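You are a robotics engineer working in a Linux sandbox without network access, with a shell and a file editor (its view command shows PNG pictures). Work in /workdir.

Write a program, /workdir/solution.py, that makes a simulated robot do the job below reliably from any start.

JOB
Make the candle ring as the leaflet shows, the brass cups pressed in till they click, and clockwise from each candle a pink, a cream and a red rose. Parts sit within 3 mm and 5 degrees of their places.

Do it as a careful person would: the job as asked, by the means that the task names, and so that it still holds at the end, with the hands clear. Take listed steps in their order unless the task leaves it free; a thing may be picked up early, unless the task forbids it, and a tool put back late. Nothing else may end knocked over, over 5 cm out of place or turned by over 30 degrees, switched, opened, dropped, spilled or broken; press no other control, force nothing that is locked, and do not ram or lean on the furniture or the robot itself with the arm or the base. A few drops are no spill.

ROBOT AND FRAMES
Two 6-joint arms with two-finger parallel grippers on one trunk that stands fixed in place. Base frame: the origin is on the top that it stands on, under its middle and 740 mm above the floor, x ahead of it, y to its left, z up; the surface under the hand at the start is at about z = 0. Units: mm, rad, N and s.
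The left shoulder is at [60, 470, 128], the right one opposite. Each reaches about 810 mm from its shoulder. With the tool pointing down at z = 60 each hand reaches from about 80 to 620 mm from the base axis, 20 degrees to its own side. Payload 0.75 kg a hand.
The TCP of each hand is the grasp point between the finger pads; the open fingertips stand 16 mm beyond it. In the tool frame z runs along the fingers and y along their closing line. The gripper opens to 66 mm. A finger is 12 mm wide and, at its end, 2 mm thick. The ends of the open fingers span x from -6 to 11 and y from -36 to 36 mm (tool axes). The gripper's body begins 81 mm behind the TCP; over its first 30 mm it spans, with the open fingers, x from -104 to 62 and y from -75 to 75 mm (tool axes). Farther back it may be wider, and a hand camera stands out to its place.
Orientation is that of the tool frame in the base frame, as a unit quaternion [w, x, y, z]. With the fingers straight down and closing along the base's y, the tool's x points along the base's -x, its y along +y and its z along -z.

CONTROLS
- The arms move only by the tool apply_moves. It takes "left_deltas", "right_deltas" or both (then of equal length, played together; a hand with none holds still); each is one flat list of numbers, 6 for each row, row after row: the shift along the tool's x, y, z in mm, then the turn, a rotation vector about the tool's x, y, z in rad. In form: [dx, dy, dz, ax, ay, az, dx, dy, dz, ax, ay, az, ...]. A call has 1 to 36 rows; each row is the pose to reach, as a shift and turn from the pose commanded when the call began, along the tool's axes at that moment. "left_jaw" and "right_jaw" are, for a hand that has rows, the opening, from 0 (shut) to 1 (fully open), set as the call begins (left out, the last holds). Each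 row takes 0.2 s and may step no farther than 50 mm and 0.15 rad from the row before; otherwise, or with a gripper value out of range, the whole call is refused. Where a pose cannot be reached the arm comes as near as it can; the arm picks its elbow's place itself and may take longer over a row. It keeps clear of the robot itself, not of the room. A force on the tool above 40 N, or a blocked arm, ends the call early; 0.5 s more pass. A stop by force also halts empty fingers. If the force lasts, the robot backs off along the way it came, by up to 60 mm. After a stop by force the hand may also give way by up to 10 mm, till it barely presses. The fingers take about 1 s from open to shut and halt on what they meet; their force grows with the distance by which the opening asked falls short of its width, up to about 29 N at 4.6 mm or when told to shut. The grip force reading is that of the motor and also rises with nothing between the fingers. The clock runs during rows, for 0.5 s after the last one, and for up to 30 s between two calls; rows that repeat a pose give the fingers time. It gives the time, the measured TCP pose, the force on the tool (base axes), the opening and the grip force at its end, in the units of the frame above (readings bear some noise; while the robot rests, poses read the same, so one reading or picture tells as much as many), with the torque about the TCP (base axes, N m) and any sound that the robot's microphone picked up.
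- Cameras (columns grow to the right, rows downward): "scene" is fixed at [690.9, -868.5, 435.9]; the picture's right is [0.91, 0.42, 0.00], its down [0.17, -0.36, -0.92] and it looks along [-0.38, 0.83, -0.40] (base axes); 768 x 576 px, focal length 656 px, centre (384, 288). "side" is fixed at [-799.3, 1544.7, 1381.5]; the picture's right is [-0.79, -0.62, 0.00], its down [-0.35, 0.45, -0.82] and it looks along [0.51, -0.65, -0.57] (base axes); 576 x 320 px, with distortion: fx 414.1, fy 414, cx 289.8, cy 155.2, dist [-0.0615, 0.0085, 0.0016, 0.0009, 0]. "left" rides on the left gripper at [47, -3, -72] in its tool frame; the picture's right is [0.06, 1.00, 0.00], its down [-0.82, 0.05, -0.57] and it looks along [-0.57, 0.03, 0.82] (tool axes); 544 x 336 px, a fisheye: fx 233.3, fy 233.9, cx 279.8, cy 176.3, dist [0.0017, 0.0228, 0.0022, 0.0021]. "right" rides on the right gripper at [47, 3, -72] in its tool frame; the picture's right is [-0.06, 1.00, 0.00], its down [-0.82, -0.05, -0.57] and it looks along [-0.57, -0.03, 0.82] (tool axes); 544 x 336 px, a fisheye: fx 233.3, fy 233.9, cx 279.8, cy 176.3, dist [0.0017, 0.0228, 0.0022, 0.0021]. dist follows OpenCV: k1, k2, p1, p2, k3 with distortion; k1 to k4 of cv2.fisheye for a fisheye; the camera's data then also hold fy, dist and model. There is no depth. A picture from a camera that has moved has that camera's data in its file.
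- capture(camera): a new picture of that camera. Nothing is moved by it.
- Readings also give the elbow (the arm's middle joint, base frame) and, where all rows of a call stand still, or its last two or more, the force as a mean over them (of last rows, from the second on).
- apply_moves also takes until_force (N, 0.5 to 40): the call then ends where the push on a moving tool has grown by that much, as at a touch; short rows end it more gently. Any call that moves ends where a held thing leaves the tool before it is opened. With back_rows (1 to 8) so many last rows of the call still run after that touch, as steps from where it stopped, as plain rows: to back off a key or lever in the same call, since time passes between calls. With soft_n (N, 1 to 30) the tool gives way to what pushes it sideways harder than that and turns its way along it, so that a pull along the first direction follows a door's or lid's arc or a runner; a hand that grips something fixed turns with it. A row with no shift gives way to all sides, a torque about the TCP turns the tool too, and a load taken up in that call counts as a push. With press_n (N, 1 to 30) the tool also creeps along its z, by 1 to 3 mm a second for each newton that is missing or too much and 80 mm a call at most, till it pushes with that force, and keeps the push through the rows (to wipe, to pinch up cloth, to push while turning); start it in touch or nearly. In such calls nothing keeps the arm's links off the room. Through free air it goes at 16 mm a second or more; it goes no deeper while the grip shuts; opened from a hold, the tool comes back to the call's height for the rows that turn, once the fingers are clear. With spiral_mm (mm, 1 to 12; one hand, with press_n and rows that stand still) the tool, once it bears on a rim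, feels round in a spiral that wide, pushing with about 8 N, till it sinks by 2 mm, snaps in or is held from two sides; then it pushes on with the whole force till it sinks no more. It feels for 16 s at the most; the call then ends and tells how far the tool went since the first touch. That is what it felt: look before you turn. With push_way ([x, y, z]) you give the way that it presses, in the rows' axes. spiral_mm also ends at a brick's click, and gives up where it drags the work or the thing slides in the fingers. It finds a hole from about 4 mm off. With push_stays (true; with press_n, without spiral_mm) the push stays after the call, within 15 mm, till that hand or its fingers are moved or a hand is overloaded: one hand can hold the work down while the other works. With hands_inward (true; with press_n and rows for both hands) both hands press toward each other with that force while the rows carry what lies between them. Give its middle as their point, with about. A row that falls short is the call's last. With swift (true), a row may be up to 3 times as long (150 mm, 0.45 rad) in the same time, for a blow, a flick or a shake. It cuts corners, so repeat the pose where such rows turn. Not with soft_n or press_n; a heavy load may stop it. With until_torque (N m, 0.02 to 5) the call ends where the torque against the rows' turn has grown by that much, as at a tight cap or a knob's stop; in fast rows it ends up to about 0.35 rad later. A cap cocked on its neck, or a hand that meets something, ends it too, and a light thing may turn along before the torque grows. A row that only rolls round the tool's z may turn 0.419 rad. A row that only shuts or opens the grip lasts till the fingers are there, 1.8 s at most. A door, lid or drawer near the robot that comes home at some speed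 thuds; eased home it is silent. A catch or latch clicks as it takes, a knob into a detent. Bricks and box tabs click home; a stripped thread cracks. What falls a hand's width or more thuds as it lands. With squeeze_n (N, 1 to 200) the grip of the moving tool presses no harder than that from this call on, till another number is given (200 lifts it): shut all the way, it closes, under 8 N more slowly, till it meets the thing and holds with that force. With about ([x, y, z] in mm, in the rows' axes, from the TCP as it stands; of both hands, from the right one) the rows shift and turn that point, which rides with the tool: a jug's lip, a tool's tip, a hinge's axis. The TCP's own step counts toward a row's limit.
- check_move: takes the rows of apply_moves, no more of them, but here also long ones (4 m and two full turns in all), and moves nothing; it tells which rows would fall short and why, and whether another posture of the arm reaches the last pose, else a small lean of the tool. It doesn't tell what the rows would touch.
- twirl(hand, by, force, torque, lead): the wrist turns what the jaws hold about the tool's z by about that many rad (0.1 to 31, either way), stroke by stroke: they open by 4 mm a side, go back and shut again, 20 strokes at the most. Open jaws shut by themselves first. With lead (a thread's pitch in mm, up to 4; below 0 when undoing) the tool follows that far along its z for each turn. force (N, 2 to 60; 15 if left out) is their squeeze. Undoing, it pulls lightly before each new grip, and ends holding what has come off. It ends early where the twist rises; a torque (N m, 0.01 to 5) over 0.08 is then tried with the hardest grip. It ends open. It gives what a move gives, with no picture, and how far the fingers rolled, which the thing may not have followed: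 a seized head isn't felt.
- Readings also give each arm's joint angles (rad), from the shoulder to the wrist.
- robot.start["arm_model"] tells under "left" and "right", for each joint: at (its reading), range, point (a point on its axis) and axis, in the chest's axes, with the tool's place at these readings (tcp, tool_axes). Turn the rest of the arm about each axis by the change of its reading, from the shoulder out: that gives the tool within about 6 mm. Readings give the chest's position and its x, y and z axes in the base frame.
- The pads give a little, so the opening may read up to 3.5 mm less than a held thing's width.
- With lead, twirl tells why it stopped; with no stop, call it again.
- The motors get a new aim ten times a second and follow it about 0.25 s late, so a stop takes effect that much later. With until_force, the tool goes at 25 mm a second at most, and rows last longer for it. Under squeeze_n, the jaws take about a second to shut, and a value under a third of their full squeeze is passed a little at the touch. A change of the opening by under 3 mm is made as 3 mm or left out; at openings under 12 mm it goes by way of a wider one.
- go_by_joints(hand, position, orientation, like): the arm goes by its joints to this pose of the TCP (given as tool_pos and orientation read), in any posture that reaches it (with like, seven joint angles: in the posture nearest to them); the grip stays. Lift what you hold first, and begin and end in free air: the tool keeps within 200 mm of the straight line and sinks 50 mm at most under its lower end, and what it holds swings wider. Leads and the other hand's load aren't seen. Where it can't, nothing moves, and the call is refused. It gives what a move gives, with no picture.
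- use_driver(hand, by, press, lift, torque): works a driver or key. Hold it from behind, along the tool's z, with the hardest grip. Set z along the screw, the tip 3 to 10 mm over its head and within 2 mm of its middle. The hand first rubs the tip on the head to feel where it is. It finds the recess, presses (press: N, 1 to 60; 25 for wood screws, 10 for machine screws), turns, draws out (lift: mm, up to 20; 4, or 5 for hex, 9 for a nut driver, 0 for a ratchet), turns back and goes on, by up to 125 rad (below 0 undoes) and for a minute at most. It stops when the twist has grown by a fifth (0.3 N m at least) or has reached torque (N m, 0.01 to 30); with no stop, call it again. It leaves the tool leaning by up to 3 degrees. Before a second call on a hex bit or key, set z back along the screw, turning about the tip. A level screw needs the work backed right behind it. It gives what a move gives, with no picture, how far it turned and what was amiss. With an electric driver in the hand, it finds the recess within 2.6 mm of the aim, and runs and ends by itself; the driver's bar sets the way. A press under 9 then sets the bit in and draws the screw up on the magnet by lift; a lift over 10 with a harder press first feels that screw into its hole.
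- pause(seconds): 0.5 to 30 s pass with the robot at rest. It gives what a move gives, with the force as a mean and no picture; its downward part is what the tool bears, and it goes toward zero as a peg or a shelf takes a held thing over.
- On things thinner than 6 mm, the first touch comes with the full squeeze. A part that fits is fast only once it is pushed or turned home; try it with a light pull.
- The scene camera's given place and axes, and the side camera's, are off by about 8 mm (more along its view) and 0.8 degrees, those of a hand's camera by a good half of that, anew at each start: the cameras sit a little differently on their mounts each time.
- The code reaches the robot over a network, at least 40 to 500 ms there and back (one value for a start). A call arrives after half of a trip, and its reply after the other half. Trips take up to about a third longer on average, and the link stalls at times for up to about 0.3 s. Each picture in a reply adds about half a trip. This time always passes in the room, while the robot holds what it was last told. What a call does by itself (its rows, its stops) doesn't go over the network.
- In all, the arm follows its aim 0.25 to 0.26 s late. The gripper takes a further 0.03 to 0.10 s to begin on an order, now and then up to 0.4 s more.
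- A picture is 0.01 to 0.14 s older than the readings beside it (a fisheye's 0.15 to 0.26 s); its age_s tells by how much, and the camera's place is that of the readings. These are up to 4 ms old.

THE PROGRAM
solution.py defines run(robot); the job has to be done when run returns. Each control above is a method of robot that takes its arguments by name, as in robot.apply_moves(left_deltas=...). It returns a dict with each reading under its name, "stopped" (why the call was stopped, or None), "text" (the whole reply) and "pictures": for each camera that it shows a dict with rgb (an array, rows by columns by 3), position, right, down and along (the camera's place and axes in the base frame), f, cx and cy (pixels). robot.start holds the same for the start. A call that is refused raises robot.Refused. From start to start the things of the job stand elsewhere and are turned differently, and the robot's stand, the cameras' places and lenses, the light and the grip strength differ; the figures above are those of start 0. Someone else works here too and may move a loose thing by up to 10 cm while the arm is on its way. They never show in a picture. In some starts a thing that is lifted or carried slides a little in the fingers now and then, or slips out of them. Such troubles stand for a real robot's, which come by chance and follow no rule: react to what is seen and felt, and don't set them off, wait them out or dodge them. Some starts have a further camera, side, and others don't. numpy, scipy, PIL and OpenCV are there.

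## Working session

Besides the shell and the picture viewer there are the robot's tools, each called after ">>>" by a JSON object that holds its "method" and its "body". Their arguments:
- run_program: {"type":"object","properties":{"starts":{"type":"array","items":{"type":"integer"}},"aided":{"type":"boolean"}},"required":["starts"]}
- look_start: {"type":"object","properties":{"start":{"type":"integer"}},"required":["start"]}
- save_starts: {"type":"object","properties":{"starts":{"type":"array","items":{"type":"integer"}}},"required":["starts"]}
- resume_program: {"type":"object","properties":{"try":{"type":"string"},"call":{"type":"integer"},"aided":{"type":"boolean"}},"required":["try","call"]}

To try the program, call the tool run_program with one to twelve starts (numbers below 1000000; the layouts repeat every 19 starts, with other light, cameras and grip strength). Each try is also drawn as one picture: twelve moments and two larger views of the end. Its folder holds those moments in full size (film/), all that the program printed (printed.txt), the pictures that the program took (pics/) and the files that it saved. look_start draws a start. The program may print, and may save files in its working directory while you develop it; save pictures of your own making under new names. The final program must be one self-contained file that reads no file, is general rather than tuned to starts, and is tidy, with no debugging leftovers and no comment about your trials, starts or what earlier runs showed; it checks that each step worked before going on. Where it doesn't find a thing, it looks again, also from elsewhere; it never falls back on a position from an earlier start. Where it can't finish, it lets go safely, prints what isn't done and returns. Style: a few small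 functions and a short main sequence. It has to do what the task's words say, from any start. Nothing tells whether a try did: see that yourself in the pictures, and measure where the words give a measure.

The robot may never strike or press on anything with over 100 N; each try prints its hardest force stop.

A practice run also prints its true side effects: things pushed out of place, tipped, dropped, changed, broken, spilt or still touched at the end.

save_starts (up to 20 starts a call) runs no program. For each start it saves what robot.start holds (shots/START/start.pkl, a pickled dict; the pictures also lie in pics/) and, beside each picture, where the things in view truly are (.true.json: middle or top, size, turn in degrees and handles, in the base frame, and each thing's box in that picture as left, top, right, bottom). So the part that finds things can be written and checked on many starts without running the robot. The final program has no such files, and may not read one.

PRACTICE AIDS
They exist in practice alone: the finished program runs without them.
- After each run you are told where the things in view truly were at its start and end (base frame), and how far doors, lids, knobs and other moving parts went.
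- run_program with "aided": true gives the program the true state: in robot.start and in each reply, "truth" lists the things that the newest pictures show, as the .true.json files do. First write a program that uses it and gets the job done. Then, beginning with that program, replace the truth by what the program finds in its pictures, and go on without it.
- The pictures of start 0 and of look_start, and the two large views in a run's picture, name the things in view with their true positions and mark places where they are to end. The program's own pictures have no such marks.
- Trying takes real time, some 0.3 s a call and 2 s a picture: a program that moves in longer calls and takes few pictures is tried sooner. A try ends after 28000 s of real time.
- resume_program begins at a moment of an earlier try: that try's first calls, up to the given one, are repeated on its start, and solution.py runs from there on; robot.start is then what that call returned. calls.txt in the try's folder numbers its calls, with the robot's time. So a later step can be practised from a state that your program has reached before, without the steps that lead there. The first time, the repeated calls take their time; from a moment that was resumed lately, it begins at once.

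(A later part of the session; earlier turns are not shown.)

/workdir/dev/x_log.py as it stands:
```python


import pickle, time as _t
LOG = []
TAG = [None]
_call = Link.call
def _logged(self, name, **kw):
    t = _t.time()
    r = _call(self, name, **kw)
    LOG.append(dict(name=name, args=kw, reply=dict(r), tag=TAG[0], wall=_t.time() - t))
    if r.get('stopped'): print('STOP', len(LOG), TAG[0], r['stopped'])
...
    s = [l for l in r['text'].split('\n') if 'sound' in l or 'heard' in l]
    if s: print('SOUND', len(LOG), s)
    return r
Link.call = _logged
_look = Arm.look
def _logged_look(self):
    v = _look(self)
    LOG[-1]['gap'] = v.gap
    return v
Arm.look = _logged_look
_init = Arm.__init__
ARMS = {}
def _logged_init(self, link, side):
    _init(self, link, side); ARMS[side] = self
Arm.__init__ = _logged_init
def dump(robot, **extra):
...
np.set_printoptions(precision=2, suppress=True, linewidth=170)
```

View /workdir/v/a.png

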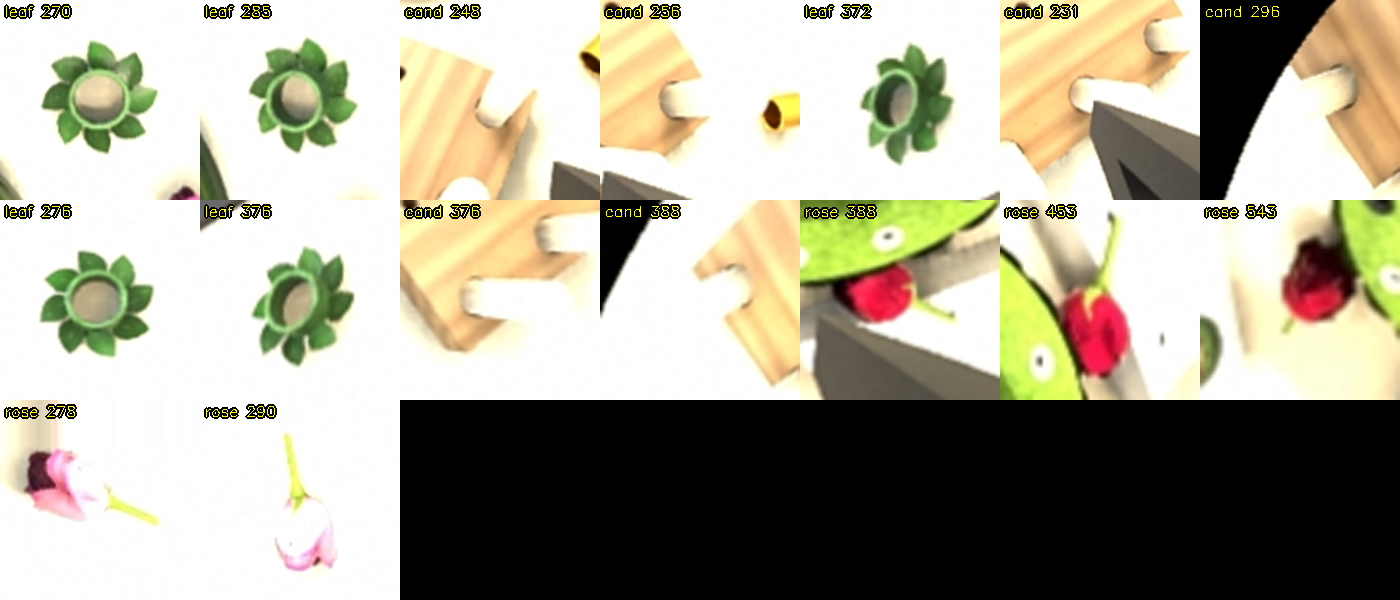

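```bash
cd /workdir; ls; ls dev runs; cat dev/mk.sh; wc -l dev/*.py
```

```text
dev
pics
runs
shots
solution.py
start0
v
dev:
a2.py
base.py
cal_003_start0.pkl
cal_003_start9.pkl
cam.py
e1.py
e10.py
e11.py
e12.py
e2.py
e3.py
e4.py
e5.py
e6.py
e7.py
e8.py
e9.py
explib.py
fit1.py
fit2.py
holes.py
ld.py
m0_head.py
m1_arm.py
m2_ring.py
m3_fit.py
m4_room.py
mk.sh
plan_hand.py
plan_scan.py
plan_survey.py
plot.py
sh.py
sheet.py
t.py
truthpts.pkl
x_col.py
x_log.py
x_phys.py

runs:
002_start0
003_start0
003_start13
003_start9
004_start0
005_start0
005_start5
006_start0
007_start0
008_start0
009_start0
010_start0
011_start0
012_start0
013_start0
014_start1
014_start10
014_start12
014_start15
014_start16
014_start17
014_start18
014_start2
014_start3
014_start4
014_start5
014_start9
cd /workdir/dev; cat m0_head.py m1_arm.py m2_ring.py m3_fit.py m4_room.py x_log.py x_col.py x_phys.py $1 > ../solution.py
   16 dev/a2.py
   86 dev/base.py
   47 dev/cam.py
   21 dev/e1.py
   39 dev/e10.py
   32 dev/e11.py
   24 dev/e12.py
   31 dev/e2.py
   33 dev/e3.py
   17 dev/e4.py
   18 dev/e5.py
   11 dev/e6.py
   13 dev/e7.py
   31 dev/e8.py
   14 dev/e9.py
   38 dev/explib.py
   47 dev/fit1.py
   23 dev/fit2.py
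   71 dev/holes.py
   40 dev/ld.py
  136 dev/m0_head.py
  159 dev/m1_arm.py
  114 dev/m2_ring.py
   59 dev/m3_fit.py
   76 dev/m4_room.py
   22 dev/plan_hand.py
   31 dev/plan_scan.py
   58 dev/plan_survey.py
   19 dev/plot.py
   13 dev/sh.py
   15 dev/sheet.py
   19 dev/t.py
   21 dev/x_col.py
   30 dev/x_log.py
   70 dev/x_phys.py
 1494 total
```

```bash
cd /workdir/dev; cat m0_head.py m1_arm.py
```

```text
import cv2
import numpy as np
from scipy import ndimage
from scipy.optimize import least_squares
from scipy.spatial.distance import cdist
from scipy.spatial.transform import Rotation

EX, EY, EZ = np.eye(3)
inv = np.linalg.inv
norm = np.linalg.norm


def unit(v):
    return np.asarray(v, float) / norm(v)


def rot(v):
    return cv2.Rodrigues(np.asarray(v, float))[0]


def rotvec(R):
    return Rotation.from_matrix(R).as_rotvec()


def pose(R, p):
    T = np.eye(4)
    T[:3, :3], T[:3, 3] = R, p
    return T


def motion(d):
    return pose(rot(d[3:]), d[:3])


def delta(A, B):
    D = inv(A) @ B
    return np.r_[D[:3, 3], rotvec(D[:3, :3])]


def shifted(T, v):
    return pose(T[:3, :3], T[:3, 3] + v)


def carry(T, points):
    return np.asarray(points, float) @ T[:3, :3].T + T[:3, 3]


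def tool(p, azimuth=0.0, tilt=0.0, roll=0.0):
    """Tool pose whose fingers lean by tilt toward azimuth, the camera under them."""
    return pose(rot(EZ * azimuth) @ rot(EY * (np.pi - tilt)) @ rot(EZ * roll), p)


SIDE = {"left": 1.0, "right": -1.0}
JOINT_LOW = np.array([-2.9, -1.7, 0.1, -2.9, 0.15, -2.9])
JOINT_HIGH = np.array([2.9, 1.17, 3.0, 2.9, 2.14, 2.9])
UPPER_ARM, FOREARM, HAND = np.array([59.55, 0.0, 300.0]), 300.0, 199.7


def shoulder(side):
    return np.array([60.0, 470.0 * SIDE[side], 128.0])


def chain(side, q):
    """Tool pose, joint axes and the points shoulder, elbow and wrist."""
    s = -SIDE[side]
    R1 = rot(EZ * s * q[0])
    R2 = R1 @ rot(EY * q[1])
    R3 = R2 @ rot(EY * q[2])
    R4 = R3 @ rot(EZ * s * q[3])
    R5 = R4 @ rot(EY * q[4])
    R6 = R5 @ rot(EZ * s * q[5])
    elbow = shoulder(side) + R2 @ UPPER_ARM
    wrist = elbow + R3[:, 2] * FOREARM
    axes = np.array([s * EZ, R1[:, 1], R1[:, 1], s * R3[:, 2], R4[:, 1], s * R5[:, 2]])
    return pose(R6, wrist + R6[:, 2] * HAND), axes, np.array([shoulder(side), elbow, wrist])


def fk(side, q):
    return chain(side, q)[0]


def ik(side, T):
    s = -SIDE[side]
    w = T[:3, 3] - T[:3, 2] * HAND - shoulder(side)
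    a, b, d = norm(UPPER_ARM), FOREARM, norm(w)
    yaw = np.arctan2(w[1], w[0])
    upper = np.arctan2(np.hypot(w[0], w[1]), w[2]) - np.arccos(np.clip((a * a + d * d - b * b) / (2 * a * d), -1, 1))
    fore = upper + np.pi - np.arccos(np.clip((a * a + b * b - d * d) / (2 * a * b), -1, 1))
    lean = upper - np.arctan2(UPPER_ARM[0], UPPER_ARM[2])
    M = (rot(EZ * yaw) @ rot(EY * fore)).T @ T[:3, :3]
    return np.array([s * yaw, lean, fore - lean, s * np.arctan2(M[1, 2], M[0, 2]),
                     np.arccos(np.clip(M[2, 2], -1, 1)), s * np.arctan2(M[2, 1], -M[2, 0])])


def reachable(side, T):
    q = ik(side, T)
    return q[2] > 0.45 and np.all(q > JOINT_LOW) and np.all(q < JOINT_HIGH)


class View:
    """A hand camera's picture, with the camera's true pose T."""

    def __init__(self, picture):
        self.rgb = picture["rgb"]
        self.f = np.array([picture["f"], picture["fy"]])
        self.centre = np.array([picture["cx"], picture["cy"]])
        self.k = picture["dist"]
        U, _, V = np.linalg.svd(np.array([picture["right"], picture["down"], picture["along"]]).T)
        self.T = self.read = pose(U @ V, picture["position"])

    def bend(self, a):
        b = a * a
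        return a * (1 + b * (self.k[0] + b * (self.k[1] + b * (self.k[2] + b * self.k[3]))))

    def pixels(self, points, T=None):
        T = self.T if T is None else T
        C = (points - T[:3, 3]) @ T[:3, :3]
        r = np.hypot(C[..., 0], C[..., 1]) + 1e-9
        return C[..., :2] * (self.bend(np.arctan2(r, C[..., 2])) / r)[..., None] * self.f + self.centre

    def rays(self, uv):
        m = (np.asarray(uv, float) - self.centre) / self.f
        r = np.hypot(m[..., 0], m[..., 1]) + 1e-9
        angles = np.linspace(0, 1.6, 800)
        a = np.interp(r, self.bend(angles), angles)
        return np.concatenate([m * (np.sin(a) / r)[..., None], np.cos(a)[..., None]], -1) @ self.T[:3, :3].T

    def sample(self, image, points):
        uv = self.pixels(points).astype(np.float32)
        return cv2.remap(image, uv[..., 0], uv[..., 1], cv2.INTER_LINEAR)


def grid(centre, half, step, z):
    a = np.arange(-half, half + step / 2, step)
    X, Y = np.meshgrid(centre[0] + a, centre[1] - a)
    return np.stack([X, Y, np.full_like(X, z)], -1)


ERROR_SPREAD = np.r_[np.radians([.7, .7, .7, 1.2, 1.5, 2]), np.radians([.08, .08, .15, .15]),
                     4, 4, 4, np.radians([.4, .4, .4]), 5, 2, 1, np.radians([.25, .25, .25])]
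JOINT_SETS = np.array(list(np.ndindex(*[2] * 6)))


def gravity_load(side, q):
    """Torque of the arm's weight on the shoulder, elbow, forearm and wrist joints, in N m."""
    T, axes, (base, elbow, wrist) = chain(side, q)
    hand, fore = carry(T, [-12, 0, -110]), (elbow + wrist) / 2
    levers = [.8 * .7 * (elbow - base) + .75 * (fore - base) + .7 * (hand - base),
              .75 * (fore - elbow) + .7 * (hand - elbow), .7 * (hand - wrist), .7 * (hand - wrist)]
    return np.array([.00981 * (a[1] * d[0] - a[0] * d[1]) for a, d in zip(axes[1:5], levers)])


class Arm:
    """One arm, commanded in true poses."""

    def __init__(self, link, side):
        self.link, self.side = link, side
        self.error = np.zeros(len(ERROR_SPREAD))
        self.load = np.zeros((0, 4))
        self.aim = self.reading()
        self.mount = inv(self.aim) @ View(link.last["pictures"][side]).read

    def reading(self):
        w, x, y, z = self.link.last[self.side + "_orientation"]
        return pose(Rotation.from_quat([x, y, z, w]).as_matrix(), self.link.last[self.side + "_tool_pos"])

    def joints(self):
        return ik(self.side, self.reading())

    def gap(self):
        return self.link.last[self.side + "_finger_gap"]

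    def stand(self, error):
        centre = pose(np.eye(3), shoulder(self.side))
        return centre @ motion(error[16:22]) @ inv(centre)

    def bent(self, load, error):
        return error[:6] + np.r_[0, error[6:10] * load, 0]

    def true_pose(self, q):
        return self.stand(self.error) @ fk(self.side, q + self.bent(gravity_load(self.side, q), self.error))

    def joints_for(self, T):
        q = ik(self.side, inv(self.stand(self.error)) @ T)
        return q - self.bent(gravity_load(self.side, q), self.error)

    def here(self):
        return self.true_pose(self.joints())

    def locate(self, view, error):
        view.tool = self.stand(error) @ fk(self.side, view.q + self.bent(view.load, error))
        view.T = view.tool @ self.mount @ motion(error[10:16])

    def look(self):
        view = View(self.link.call("capture", camera=self.side)["pictures"][self.side])
        view.arm, view.gap = self, self.gap()
        view.q = ik(self.side, view.read @ inv(self.mount))
        view.load = gravity_load(self.side, view.q)
        self.locate(view, self.error)
        return view

    def sync(self):
        """Give the arm an absolute aim, so that the commanded pose is known exactly."""
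        self.aim = self.reading()
        x, y, z, w = Rotation.from_matrix(self.aim[:3, :3]).as_quat()
        self.link.call("go_by_joints", hand=self.side, position=self.aim[:3, 3].tolist(), orientation=[w, x, y, z],
                       like=self.link.last[self.side + "_joint angles"])

    def send(self, aims, jaw=None, **options):
        """Play joint aims as rows, split where a step would be too long."""
        rows = []
        for q in aims:
            A, B = rows[-1] if rows else self.aim, fk(self.side, q)
            d = delta(A, B)
            n = int(max(norm(d[:3]) / 48, norm(d[3:]) / .145)) + 1
            rows += [A @ motion(d * k / n) for k in range(1, n + 1)]
        if jaw is not None:
            options[self.side + "_jaw"] = float(np.clip(jaw / 66, 0, 1))
        for k in range(0, len(rows), 36):
            part = rows[k:k + 36]
            options[self.side + "_deltas"] = np.concatenate([delta(self.aim, T) for T in part]).tolist()
            reply = self.link.call("apply_moves", **options)
            self.aim = part[-1]
            if reply["stopped"] or "out of reach" in reply["text"]:
                self.sync()
                break
        return reply

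    def aim_for(self, q, way):
        """The aim that holds the joints at q against sag and, moving the given way, friction."""
        load = gravity_load(self.side, q)
        sag = np.array([0, 4 + 3 * load[0], 5, 8 * load[2], 2 + 8 * load[3], 0]) / 1000
        band = np.array([2.5, 8.5 + 1.7 * abs(load[0]), 7.5, 3, 3.5, 3]) / 1000
        return q - sag + way * band

    def follow(self, path, extra=0, **options):
        """Run along a joint path and come to rest at its end."""
        ways = np.clip(np.diff(path, axis=0, prepend=[self.joints()]) / 3e-4, -1, 1)
        aims = [self.aim_for(q, way) + extra for q, way in zip(path, ways)]
        return self.send([*aims, aims[-1], self.aim_for(path[-1], np.zeros(6))], **options)

    def settle(self, T, point=(0, 0, 0), within=1.0, upright=.4, tries=6):
        """Correct till a point that rides with the tool is where the pose T would put it."""
        weights, trim = np.array([1, 1, upright, 35, 35, 35]), np.zeros((2, 6))
        for _ in range(tries):
            q, now = self.joints(), self.here()
            miss = np.r_[carry(T, point) - carry(now, point), now[:3, :3] @ delta(now, T)[3:]] * weights
            if _ > 2: print("   settle", miss / weights * [1, 1, 1, 57, 57, 57])
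            if norm(miss) < within:
                break
            _, axes, (base, elbow, wrist) = chain(self.side, q)
            J = np.c_[np.cross(axes, carry(now, point) - [base, base, elbow, wrist, wrist, wrist]), axes].T * weights[:, None]
            steps = [np.linalg.solve((J * used).T @ (J * used) + 64 * np.eye(6), (J * used).T @ miss) for used in JOINT_SETS]
            step = min(steps, key=lambda s: norm(miss - J @ s) ** 2 + norm(J * (s != 0) * .0015) ** 2)
            if not step.any():
                break
            ways = np.array([step < 0, step > 0])
            self.follow([q + step], extra=(trim * ways).sum(0))
            trim += .7 * ways * np.clip(q + step - self.joints(), -.004, .004)

    def swing(self, *stops, **options):
        """Go by the joints through the given joint positions."""
        path = [self.joints()]
        for a, b in zip([path[0], *stops], stops):
            n = int(max(np.abs(b - a).max() / .13, norm((fk(self.side, a) - fk(self.side, b))[:3, 3]) / 40)) + 2
            path += [a + (b - a) * (1 - np.cos(np.pi * k / n)) / 2 for k in range(1, n + 1)]
        return self.follow(path[1:], **options)

    def grip(self, gap, **options):
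        """Set the jaw and wait till the fingers have stopped."""
        for _ in range(4):
            before = self.gap()
            self.link.call("apply_moves", **{self.side + "_deltas": [0.0] * 6, self.side + "_jaw": gap / 66}, **options)
            if abs(self.gap() - gap) < 1.5 or abs(self.gap() - before) < 1:
                break
        return self.gap()

    def line(self, T, step=25, **options):
        A = self.here()
        d = delta(A, T)
        n = int(max(norm(d[:3]) / step, norm(d[3:]) / .1)) + 1
        return self.follow([self.joints_for(A @ motion(d * k / n)) for k in range(1, n + 1)], **options)


class Link:
    """The robot, with its last readings kept."""

    def __init__(self, robot):
        self.robot, self.last = robot, robot.start

    def call(self, name, **arguments):
        reply = getattr(self.robot, name)(**arguments)
        if name != "capture":
            self.last = reply
        return reply
```

```bash
cd /workdir/dev; cat m2_ring.py m3_fit.py m4_room.py
```

```text
HOLE_CIRCLE, RING_TOP = 95.0, 36.0
SURVEY = [(340, 460, 220, -1.9, -.3), (320, 410, 280, -2.7, -.5), (230, 480, 250, -1.7, -.6), (300, 160, 260, -2.2, .3),
          (170, 50, 250, -1.9, -.2), (320, 40, 190, -1.2, .1), (400, 0, 200, -1.0, .45), (250, 110, 260, -1.2, .1),
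          (330, 120, 230, -.7, -.1), (190, 90, 220, -.5, -.4), (200, 70, 220, .7, -.3), (390, 420, 300, .8, -.1)]


def hole_at(ring, k):
    """Hole k of a ring (x, y, turn), counted clockwise from a cup's hole."""
    a = ring[2] - np.asarray(k) * np.pi / 6
    return np.stack([ring[0] + HOLE_CIRCLE * np.cos(a), ring[1] + HOLE_CIRCLE * np.sin(a), RING_TOP + 0 * a], -1)


def ramp(x, low, high):
    return np.clip((x - low) / (high - low), 0, 1)


def mossness(rgb):
    r, g, b = np.moveaxis(rgb.astype(np.float32), -1, 0)
    return ramp((g - b) / (g + b + 12), .2, .4) * ramp((g - r) / (g + r + 12), 0, .05)


def annulus(inner, outer):
    n = int(outer) + 1
    d = np.hypot(*np.mgrid[-n:n + 1, -n:n + 1])
    kernel = ((d >= inner) & (d <= outer)).astype(np.float32)
    return kernel / kernel.sum()


def spots_in_moss(view, centre, half):
    points = grid(centre, half, 1.0, RING_TOP)
    moss = view.sample(mossness(view.rgb), points)
    score = cv2.filter2D(moss, -1, annulus(10, 14)) - cv2.filter2D(moss, -1, annulus(0, 7))
    return points[(score > .6) & (score == ndimage.maximum_filter(score, 15))]


def rim_centre(view, p):
    """Middle of the hole's rim near p, or None."""
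    green = view.rgb[..., 1].astype(np.float32) - view.rgb[..., 2]
    a = np.arange(40) * np.pi / 20
    spokes, radii = np.c_[np.cos(a), np.sin(a), 0 * a], np.arange(4.5, 11.3, .1)
    terms = np.c_[spokes[:, :2], np.ones(40), np.cos(2 * a), np.sin(2 * a)]
    for _ in range(3):
        S = view.sample(green, p + spokes[:, None] * radii[None, :, None])
        low, ends = np.median(S[:, :10]), S[:, -14:].mean(1)
        contrast = np.median(ends) - low
        seen = ends > low + .45 * contrast
        if contrast < 10 or seen.sum() < 20:
            return None
        edge = radii[0] + .1 * (1 - ramp(S, low + .25 * contrast, low + .75 * contrast)).sum(1)
        weight = seen * 1.0
        for _ in range(4):
            fit = np.linalg.lstsq(terms * weight[:, None], edge * weight, rcond=None)[0]
            miss = edge - terms @ fit
            weight = seen / np.sqrt(1 + (miss / .3) ** 2)
        p = p + [fit[0], fit[1], 0]
    return p if (seen & (abs(miss) < .6)).sum() >= 32 and 6.5 < fit[2] < 9.5 else None


def sight_empty_ring(view):
    """Rough ring pose and the hole middles that one picture shows."""
    holes = [rim_centre(view, p) for p in spots_in_moss(view, (350, 0), 300)]
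    holes = np.array([p for p in holes if p is not None])
    if len(holes) < 5:
        return None
    fit = least_squares(lambda c: norm(holes[:, :2] - c, axis=1) - HOLE_CIRCLE, holes[:, :2].mean(0), loss="cauchy", f_scale=3)
    holes = holes[abs(fit.fun) < 9]
    rim = holes[:, None] + np.array([[6, 0, 0], [0, 6, 0], [-6, 0, 0], [0, -6, 0]])
    dark = view.sample(view.rgb, rim)[..., 0].mean(1) < 1.1 * view.sample(view.rgb, 2 * rim - holes[:, None])[..., 0].mean(1)
    if len(holes) < 5 or not dark.any():
        return None
    angles = np.arctan2(*(holes[:, :2] - fit.x).T[::-1])
    return np.r_[fit.x, np.angle(np.exp(3j * angles[dark]).sum()) / 3], holes


def calibrate(views):
    """Fit both arms' errors and the ring's pose to the holes seen; returns the ring's pose."""
    sights = [(view, *found) for view in views if (found := sight_empty_ring(view))]
    ring = np.median([rough for _, rough, _ in sights], axis=0)
    ring[2] = np.angle(sum(np.exp(3j * rough[2]) for _, rough, _ in sights)) / 3
    marks = []
    for view, rough, holes in sights:
        rough[2] += np.round((ring[2] - rough[2]) * 1.5 / np.pi) * np.pi / 1.5
        numbers = norm(holes[:, None] - hole_at(rough, np.arange(12)), axis=2).argmin(1)
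        marks.append((view, numbers, view.pixels(holes)))
    arms, n = list({view.arm.side: view.arm for view in views}.values()), len(ERROR_SPREAD)

    def misses(x):
        for arm, scaled in zip(arms, x[3:].reshape(-1, n)):
            arm.error = scaled * ERROR_SPREAD
        for view, _, _ in marks:
            view.arm.locate(view, view.arm.error)
        off = np.concatenate([(view.pixels(hole_at(ring + x[:3] * [1, 1, .01], k)) - uv).ravel() for view, k, uv in marks])
        return np.r_[off / .25 / (1 + off ** 2) ** .25, x[3:]]

    x = least_squares(misses, np.zeros(3 + n * len(arms)), method="lm").x
    print("calibration", len(marks), np.sqrt(np.mean(misses(x)[:-len(x) + 3] ** 2)) * .25)
    for view in views:
        view.arm.locate(view, view.arm.error)
    return ring + x[:3] * [1, 1, .01]


def park(arm):
    arm.swing(arm.joints_for(tool([300, 440 * SIDE[arm.side], 270])))


def survey(arm):
    views, s = [], SIDE[arm.side]
    for x, y, z, azimuth, tilt in SURVEY:
        arm.swing(arm.joints_for(tool([x, y * s, z], azimuth * s, tilt)))
        views.append(arm.look())
    park(arm)
    return views


def turned(profile):
    """Surface points of a body of revolution about z, from (z, radius) pairs."""
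    a = np.arange(32) * np.pi / 16
    return np.array([[r * np.cos(t), r * np.sin(t), z] for z, r in profile for t in a])


def outline(eye, points, spacing=1.5):
    """Points along the outline of a convex body seen from eye, and their outward normals."""
    d = points - eye
    w = unit(d.mean(0))
    u = unit(np.cross(w, [.3, .5, .1]))
    flat = d @ np.c_[u, np.cross(w, u)] * (norm(d.mean(0)) / (d @ w))[:, None]
    a = cv2.convexHull(flat.astype(np.float32), returnPoints=False)[:, 0]
    b = np.roll(a, -1)
    ends = np.r_[0, np.cumsum(norm(flat[b] - flat[a], axis=1))]
    at = np.interp(np.arange(0, ends[-1], spacing), ends, np.arange(len(ends)))
    a, b = a[at.astype(int)], b[at.astype(int)]
    normals = np.cross(d[b], d[a])
    return points[a] + (points[b] - points[a]) * (at % 1)[:, None], normals / (norm(normals, axis=1)[:, None] + 1e-9)


def find_edges(view, image, points, normals, reach):
    """Along each normal, where the image falls from one to zero, and how clearly."""
    step = max(.25, reach / 16)
    width = max(3, int(1.5 / step))
    s = np.arange(-int(reach / step) - width, int(reach / step) + width + 1) * step
    S = view.sample(image, points[:, None] + normals[:, None] * s[None, :, None])
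    kernel = np.r_[np.ones(width), 0, -np.ones(width)] / width
    fall = cv2.filter2D(S, -1, kernel[None])[:, width:-width]
    s = s[width:-width]
    best = (fall * np.exp(-(s / reach) ** 2)).argmax(1)
    near = (abs(s - s[best][:, None]) < width * step) * np.maximum(fall, 0) ** 2
    return (near * s).sum(1) / (near.sum(1) + 1e-9), ramp(fall[np.arange(len(best)), best], .2, .7)


def fit_outline(views, pieces, T, spread, reaches=(8, 5, 3, 2, 1.5, 1.5)):
    """Move a body's pose T till its outlines lie on the pictures' edges; spread is how far it may be off."""
    start = T
    for reach in reaches:
        rows, shifts, weights, found = [], [], [], []
        for view in views:
            for colour, points, rough in pieces:
                X, N = outline(view.T[:3, 3], carry(T, points))
                shift, clear = find_edges(view, view.map(colour), X, N, reach + rough)
                x, n = carry(inv(T), X), N @ T[:3, :3]
                rows.append(np.c_[n, np.cross(x, n)])
                shifts.append(shift)
                weights.append(np.c_[clear, np.hypot(rough, norm(X - view.T[:3, 3], axis=1) / 400)])
        J, s, (clear, noise) = np.concatenate(rows), np.concatenate(shifts), np.concatenate(weights).T
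        step, hold = np.zeros(6), np.diag(1 / np.square(spread))
        for _ in range(6):
            weight = clear / noise ** 2 / 8 / (1 + ((s - J @ step) / (noise + reach / 6)) ** 2) ** 2
            step = np.linalg.solve((J.T * weight) @ J + hold, (J.T * weight) @ s + hold @ delta(T, start))
        T = T @ motion(step)
    agree = clear * (abs(s - J @ step) < 2.5 * noise)
    parts = np.split(agree, np.cumsum([len(r) for r in rows])[:-1])
    return T, np.array([p.mean() for p in parts]).reshape(len(views), -1)


def hand_balls(gap):
    """The gripper as balls (x, y, z, radius) in the tool frame."""
    balls = []
    for z, wide, thick in [(15, 4.5, 1), (11, 5, 2), (6, 5.5, 3.5), (0, 7, 5), (-10, 10, 7.5), (-22, 13, 10), (-40, 15, 13), (-58, 10, 13)]:
        balls += [(2.5 + x * wide, s * (gap / 2 + thick), z, thick) for x in (-1, 0, 1) for s in (-1, 1)]
    balls += [(2, y, -84, 19) for y in range(-60, 61, 20)]
    balls += [(x, y, z, 20) for x, z in [(-68, -122), (-98, -112), (-88, -140), (-30, -112)] for y in (-9, 9)]
    return np.array(balls + [(52, 0, -82, 13), (33, 0, -90, 13), (-8, 0, -120, 30), (0, 0, -160, 36), (0, 0, -200, 38)], float)


def arm_balls(arm, joints, gap):
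    """Balls round the hand, its load and the arm's links, for each set of joint angles."""
    hand, t = np.r_[hand_balls(gap), arm.load], np.linspace(0, 1, 8)[1:-1, None]
    balls = []
    for q in joints:
        _, _, (base, elbow, wrist) = chain(arm.side, q)
        links = np.r_[base + (elbow - base) * t[3:], [elbow], elbow + (wrist - elbow) * t]
        balls.append(np.r_[np.c_[carry(arm.true_pose(q), hand[:, :3]), hand[:, 3]], np.c_[links, np.full(len(links), 36)]])
    return np.array(balls)


def solid(T, low, high, radius=0, half=(0, 0), hollow=0):
    """A box, cylinder or ring that reaches from low to high along the z of T."""
    return inv(T @ motion([0, 0, (low + high) / 2, 0, 0, 0])), (*half, (high - low) / 2, hollow, radius)


def spot(x, y, turn=0.0):
    return pose(rot(EZ * turn), [x, y, 0])


def clearance(balls, solids):
    """Distance of each ball from the nearest solid."""
    nearest = np.full(balls.shape[:-1], 999.0)
    for frame, (hx, hy, hz, hollow, radius) in solids:
        p = abs(carry(frame, balls[..., :3]))
        across = abs(np.hypot(np.maximum(p[..., 0] - hx, 0), np.maximum(p[..., 1] - hy, 0)) - hollow) - radius
        up = p[..., 2] - hz
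        nearest = np.minimum(nearest, np.where((across > 0) & (up > 0), np.hypot(across, up), np.maximum(across, up)))
    return nearest - balls[..., 3]


def room_to_move(arm, joints, gap, solids):
    """Least distance of the arm from the solids and from the other arm, for each set of joint angles."""
    balls = arm_balls(arm, joints, gap)
    other = arm_balls(arm.other, [arm.other.joints()], arm.other.gap())[0]
    apart = cdist(balls.reshape(-1, 4)[:, :3], other[:, :3]) - other[:, 3]
    return np.minimum(clearance(balls, solids), apart.min(1).reshape(balls.shape[:2]) - balls[..., 3]).min(1)


def travel(arm, T, solids, jaw=None):
    """Go to the pose T by a way that touches nothing."""
    start, end = arm.joints(), arm.joints_for(T)
    gap = max(arm.gap(), jaw or 0)
    ends = room_to_move(arm, [start, end], gap, solids)
    random = np.random.default_rng(0)

    def least_room(stops):
        path = np.concatenate([np.linspace(a, b, int(abs(b - a).max() / .06) + 3) for a, b in zip([start, *stops], stops)])
        wanted = np.minimum(ends[0] + 20 * norm(path - start, axis=1), ends[1] + 20 * norm(path - end, axis=1)) - 2
        return (room_to_move(arm, path, gap, solids) - np.minimum(wanted, 20)).min()

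    ways = [[end]]
    for k in range(80):
        lift = np.array([0, -1, .3, 0, 0, 0]) * (.1 + k * .008)
        shares = [(.5,), (0, 1), (0,), (1,)][k % 4]
        vias = [start + (end - start) * s + lift + random.normal(size=6) * k * .004 for s in shares]
        ways.append([*np.clip(vias, JOINT_LOW, JOINT_HIGH), end])
    rooms = []
    for stops in ways:
        rooms.append(least_room(stops))
        if rooms[-1] >= 0:
            break
    if len(rooms) > 30: print("   travel", arm.side, ends, len(rooms), max(rooms))
    return arm.swing(*ways[np.argmax(rooms)], jaw=jaw)
```

```bash
cd /workdir/dev; cat x_log.py x_col.py x_phys.py ld.py sh.py
```

```text
import pickle, time as _t
LOG = []
TAG = [None]
_call = Link.call
def _logged(self, name, **kw):
    t = _t.time()
    r = _call(self, name, **kw)
    LOG.append(dict(name=name, args=kw, reply=dict(r), tag=TAG[0], wall=_t.time() - t))
    if r.get('stopped'): print('STOP', len(LOG), TAG[0], r['stopped'])
    if 'out of reach' in r['text']: print('OOR', len(LOG), TAG[0], [l for l in r['text'].split('\n') if 'out of reach' in l][0][:200])
    s = [l for l in r['text'].split('\n') if 'sound' in l or 'heard' in l]
    if s: print('SOUND', len(LOG), s)
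    return r
Link.call = _logged
_look = Arm.look
def _logged_look(self):
    v = _look(self)
    LOG[-1]['gap'] = v.gap
    return v
Arm.look = _logged_look
_init = Arm.__init__
ARMS = {}
def _logged_init(self, link, side):
    _init(self, link, side); ARMS[side] = self
Arm.__init__ = _logged_init
def dump(robot, **extra):
    pickle.dump(dict(log=LOG, start=dict(robot.start), arms={s: dict(error=a.error, mount=a.mount, aim=a.aim) for s, a in ARMS.items()}, **extra), open('log.pkl', 'wb'))
np.set_printoptions(precision=2, suppress=True, linewidth=170)
def _map(self, name):
    m = self.__dict__.setdefault('maps', {})
    if name not in m:
        r, g, b = np.moveaxis(self.rgb.astype(np.float32), -1, 0)
        m[name] = dict(brass=lambda: ramp((g - b) / (g + b + 12), .12, .35) * ramp((r - g) / (r + g + 12), -.04, .01) * ramp((r - g) / (r + g + 12), .4, .25),
                       stem=lambda: ramp((g - b) / (g + b + 12), .12, .35) * ramp((g - r) / (g + r + 12), -.06, 0),
                       red=lambda: ramp((r - g) / (r + g + 12), .15, .45))[name]().astype(np.float32)
    return m[name]
View.map = _map
def along(p, a):
    a = unit(a); x = unit(np.cross([.1, .3, 1], a)); return pose(np.c_[x, np.cross(a, x), a], p)
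def cup_model(L=28, R=13, S=22, r=3.5, c=4, rt=2): return [('brass', turned([(-L, R), (0, R)]), 0), ('brass', turned([(0, r), (S - c, r), (S, rt)]), 0)]
def rose_model(col='red', r0=3, r1=2.4, S=42): return [(col, turned([(-40, 15), (-30, 18), (-16, 19), (-8, 16), (-3, 11), (0, 5)]), 1.5), ('stem', turned([(8, r0), (S - 1, r1), (S, r1 - .7)]), 0)]
def draw(v, T, pieces, half=70, scale=3):
    c = v.pixels(T[:3, 3] + T[:3, 2] * 0).round().astype(int)
    im = cv2.getRectSubPix(v.rgb, (2 * half + 1, 2 * half + 1), (float(c[0]), float(c[1]))); im = cv2.resize(im, None, fx=scale, fy=scale, interpolation=cv2.INTER_CUBIC)
    for _, P, _ in pieces:
        X, N = outline(v.T[:3, 3], carry(T, P))
        for u in (v.pixels(X) - c + half + .5) * scale - .5:
            cv2.circle(im, tuple((u * 8).round().astype(int)), 8, (0, 255, 255), -1, cv2.LINE_AA, 3)
    return im
PAD = np.array([2.5, 0, 4.0])
def grasp(F, phi, back=0, pad=PAD):
    R = rot(EY * phi) @ rot(EZ * np.pi) if phi < 0 else rot(-EY * phi)
    return F @ pose(R, [0, 0, 0]) @ pose(np.eye(3), -pad - [0, 0, back])
def vise(F, s, along, back=0, lean=.35):
    z = np.array([0, s * np.cos(lean), -np.sin(lean)]); x = np.array([0, s * np.sin(lean), np.cos(lean)])
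    return F @ pose(np.c_[x, np.cross(z, x), z], [0, 0, along]) @ pose(np.eye(3), -PAD - [0, 0, back + 3])
def jaw(a, mm, **kw):
    a.grip(mm, **kw); r = a.link.last
    print(TAG[0], a.side, 'jaw', mm, '->', a.gap(), r[a.side + '_finger_force'], r['time'])
def snap(*arms):
    for a in arms:
        a.look()
def lying(p, az):
    return tool(p, az, np.pi / 2) @ pose(rot(EZ * np.pi), [0, 0, 0])
def upright(p, az):
    return tool(p, az) @ pose(rot(EZ * np.pi), [0, 0, 0])
def restore(robot, run):
    D = pickle.load(open('/workdir/runs/%s/log.pkl' % run, 'rb'))
    link = Link(robot); link.last = D['start']
    arms = Arm(link, 'left'), Arm(link, 'right'); link.last = robot.start
    for a in arms:
        a.error = D['arms'][a.side]['error']; a.sync()
    arms[0].other, arms[1].other = arms[::-1]
    return D, link, *arms
ROOM = [solid(spot(0, 0), -50, 0, 3000), solid(spot(0, 0), 0, 300, 50), solid(spot(357, -5), 0, 36, 26, hollow=94), solid(spot(401, -270), 0, 116, 10, (4, 68)),
        solid(spot(335, 265), 0, 90, 0, (100, 100)), solid(spot(60, 470), 0, 170, 70), solid(spot(60, -470), 0, 170, 70),
        solid(pose(rot(EY * .55), [540, 190, 0]), 0, 350, 0, (3, 215))]
def go(a, T, jaw=None): return travel(a, T, ROOM, jaw)
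def home(a): go(a, tool([300, 400 * SIDE[a.side], 250]))
SP = np.array([10, 10, 10, .3, .3, .01])
def info(a, what=''):
    r = a.link.last
    print('  ', len(LOG), what, 'F', r[a.side + '_ft_force'], 'gap', a.gap(), r[a.side + '_finger_force'], 'stop', r['stopped'])
def measure(P, views, M, T):
    T, q = fit_outline(views, M, T, SP)
    L = inv(views[0].tool) @ T
    print('  held', L[:3, 3], 'phi %.1f side %.1f' % (np.degrees(np.arctan2(L[0, 2], L[2, 2])), np.degrees(np.arcsin(L[1, 2]))), q.ravel())
    return L
def handover2(P, O, phi0, pad0, phi, M, grip, stem, sq):
    """F: origin at the first grip point; grip = its distance behind the base plane; stem = vise distance before it"""
    s = SIDE[P.side]
    F = tool([230, 40 * s, 185], -2.1 * s, np.pi / 2, np.pi)
    B = F @ motion([0, 0, grip, 0, 0, 0])
    go(P, grasp(F, phi0, 0, pad0))
    go(O, vise(B, s, stem + 10, 75, 0), jaw=66)
    L = measure(P, [P.look(), O.look()], M, B)
    B = P.here() @ L
    a = B[:3, 2]; x = unit(EZ - a * a[2]); B = pose(np.c_[x, np.cross(a, x), a], B[:3, 3])
    go(O, vise(B, s, stem, 40, .8), jaw=22)
    O.line(vise(B, s, stem, 0, .8)); O.settle(vise(B, s, stem, 0, .8), within=1.2); snap(O)
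    jaw(O, 0, squeeze_n=15)
    jaw(P, 62)
    F = B @ motion([0, 0, -grip, 0, 0, 0])
    P.line(grasp(F, phi0, 55)); go(P, grasp(F, phi, 55))
    L = measure(P, [P.look()], M, B)
    P.line(grasp(F, phi)); P.settle(grasp(F, phi), within=1.2)
    L = measure(P, [P.look()], M, B)
    jaw(P, 0, squeeze_n=sq); jaw(O, 30)
    O.line(vise(B, s, stem, 45, .8)); go(O, vise(B, s, stem + 10, 60, 0), jaw=66)
    L = measure(P, [P.look(), O.look()], M, B)
    O.link.call('pause', seconds=8)
    L = measure(P, [P.look(), O.look()], M, B)
    home(O)
    return L
def place_pose(L, tip, p, az):
    """tool pose that stands the held part upright with its tip at p, the fingers leaning toward az"""
    a = L[:3, 2]; x = unit(EZ - a * a[2])
    R = np.c_[[np.cos(az), np.sin(az), 0], np.cross(-EZ, [np.cos(az), np.sin(az), 0]), -EZ] @ np.c_[x, np.cross(a, x), a].T
    return pose(R, p - R @ carry(L, [0, 0, tip]))
import pickle, sys, glob, os
sys.path.insert(0,'/workdir/dev')
from sheet import sheet
from plot import plots
for f in sorted(glob.glob('/workdir/dev/m[0-9]_*.py')): exec(compile(open(f).read(),f,'exec'))
np.set_printoptions(precision=2, suppress=True, linewidth=170)
class FakeLink:
    def __init__(s,last): s.last=last
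def load(run):
    D=pickle.load(open(f'/workdir/runs/{run}/log.pkl','rb'))
    link=FakeLink(D['start']); arms={}
    for s in SIDE:
        arms[s]=a=Arm.__new__(Arm); a.link=link; a.side=s; a.__dict__.update(D['arms'][s])
    D['arm']=arms; V={}
    for i,e in enumerate(D['log']):
        if e['name']=='capture' and e['args']['camera'] in SIDE:
            a=arms[e['args']['camera']]; link.call=lambda *x,**k: e['reply']
            v=a.look(); v.gap=e.get('gap',66); v.i=i; v.tag=e['tag']; V[i]=v
        elif e['name']!='capture' and 'time' in e['reply']: link.last=e['reply']
    D['V']=V
    return D
def aims(D,side):
    """(index, aim rows, reading) for each move of a side"""
    a=D['arm'][side]; a.link.last=D['start']; aim=a.reading(); out=[]
    for i,e in enumerate(D['log']):
        if e['name']=='go_by_joints' and e['args']['hand']==side:
            w,x,y,z=e['args']['orientation']; aim=pose(Rotation.from_quat([x,y,z,w]).as_matrix(),e['args']['position'])
        if e['name']=='apply_moves' and side+'_deltas' in e['args']:
            rows=[aim@motion(d) for d in np.reshape(e['args'][side+'_deltas'],(-1,6))]
            a.link.last=e['reply']; out.append((i,rows,a.reading())); aim=rows[-1]
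            if e['reply']['stopped']: aim=a.reading()
    return out
exec(open('/workdir/dev/x_col.py').read())
import json
STARTS=[1,2,3,4,5,9,10,12,15,16,17,18]
def truth(s):
    T={}
    for f in glob.glob(f'/workdir/shots/{s%19}/pics/*.true.json'):
        for t in json.load(open(f))['things']: T[(t['name'],*t['centre'])]=t
    return list(T.values())
from ld import *
run=sys.argv[1]
D=pickle.load(open(f'/workdir/runs/{run}/log.pkl','rb'))
a,b=(int(sys.argv[2]),int(sys.argv[3])) if len(sys.argv)>3 else (0,99999)
cols=int(sys.argv[4]) if len(sys.argv)>4 else 3
ims=[];lab=[]
for i,e in enumerate(D['log']):
    if e['name']=='capture' and a<=i<=b:
        c=e['args']['camera']; im=e['reply']['pictures'][c]['rgb']
        if c not in SIDE: im=cv2.resize(im,(544,408))[30:366]
        ims.append(im); lab.append(f"{i} {c} {e['tag']}")
print(len(ims))
sheet(ims,'/workdir/v/a.png',cols,lab,scale=min(1,3/cols))
```

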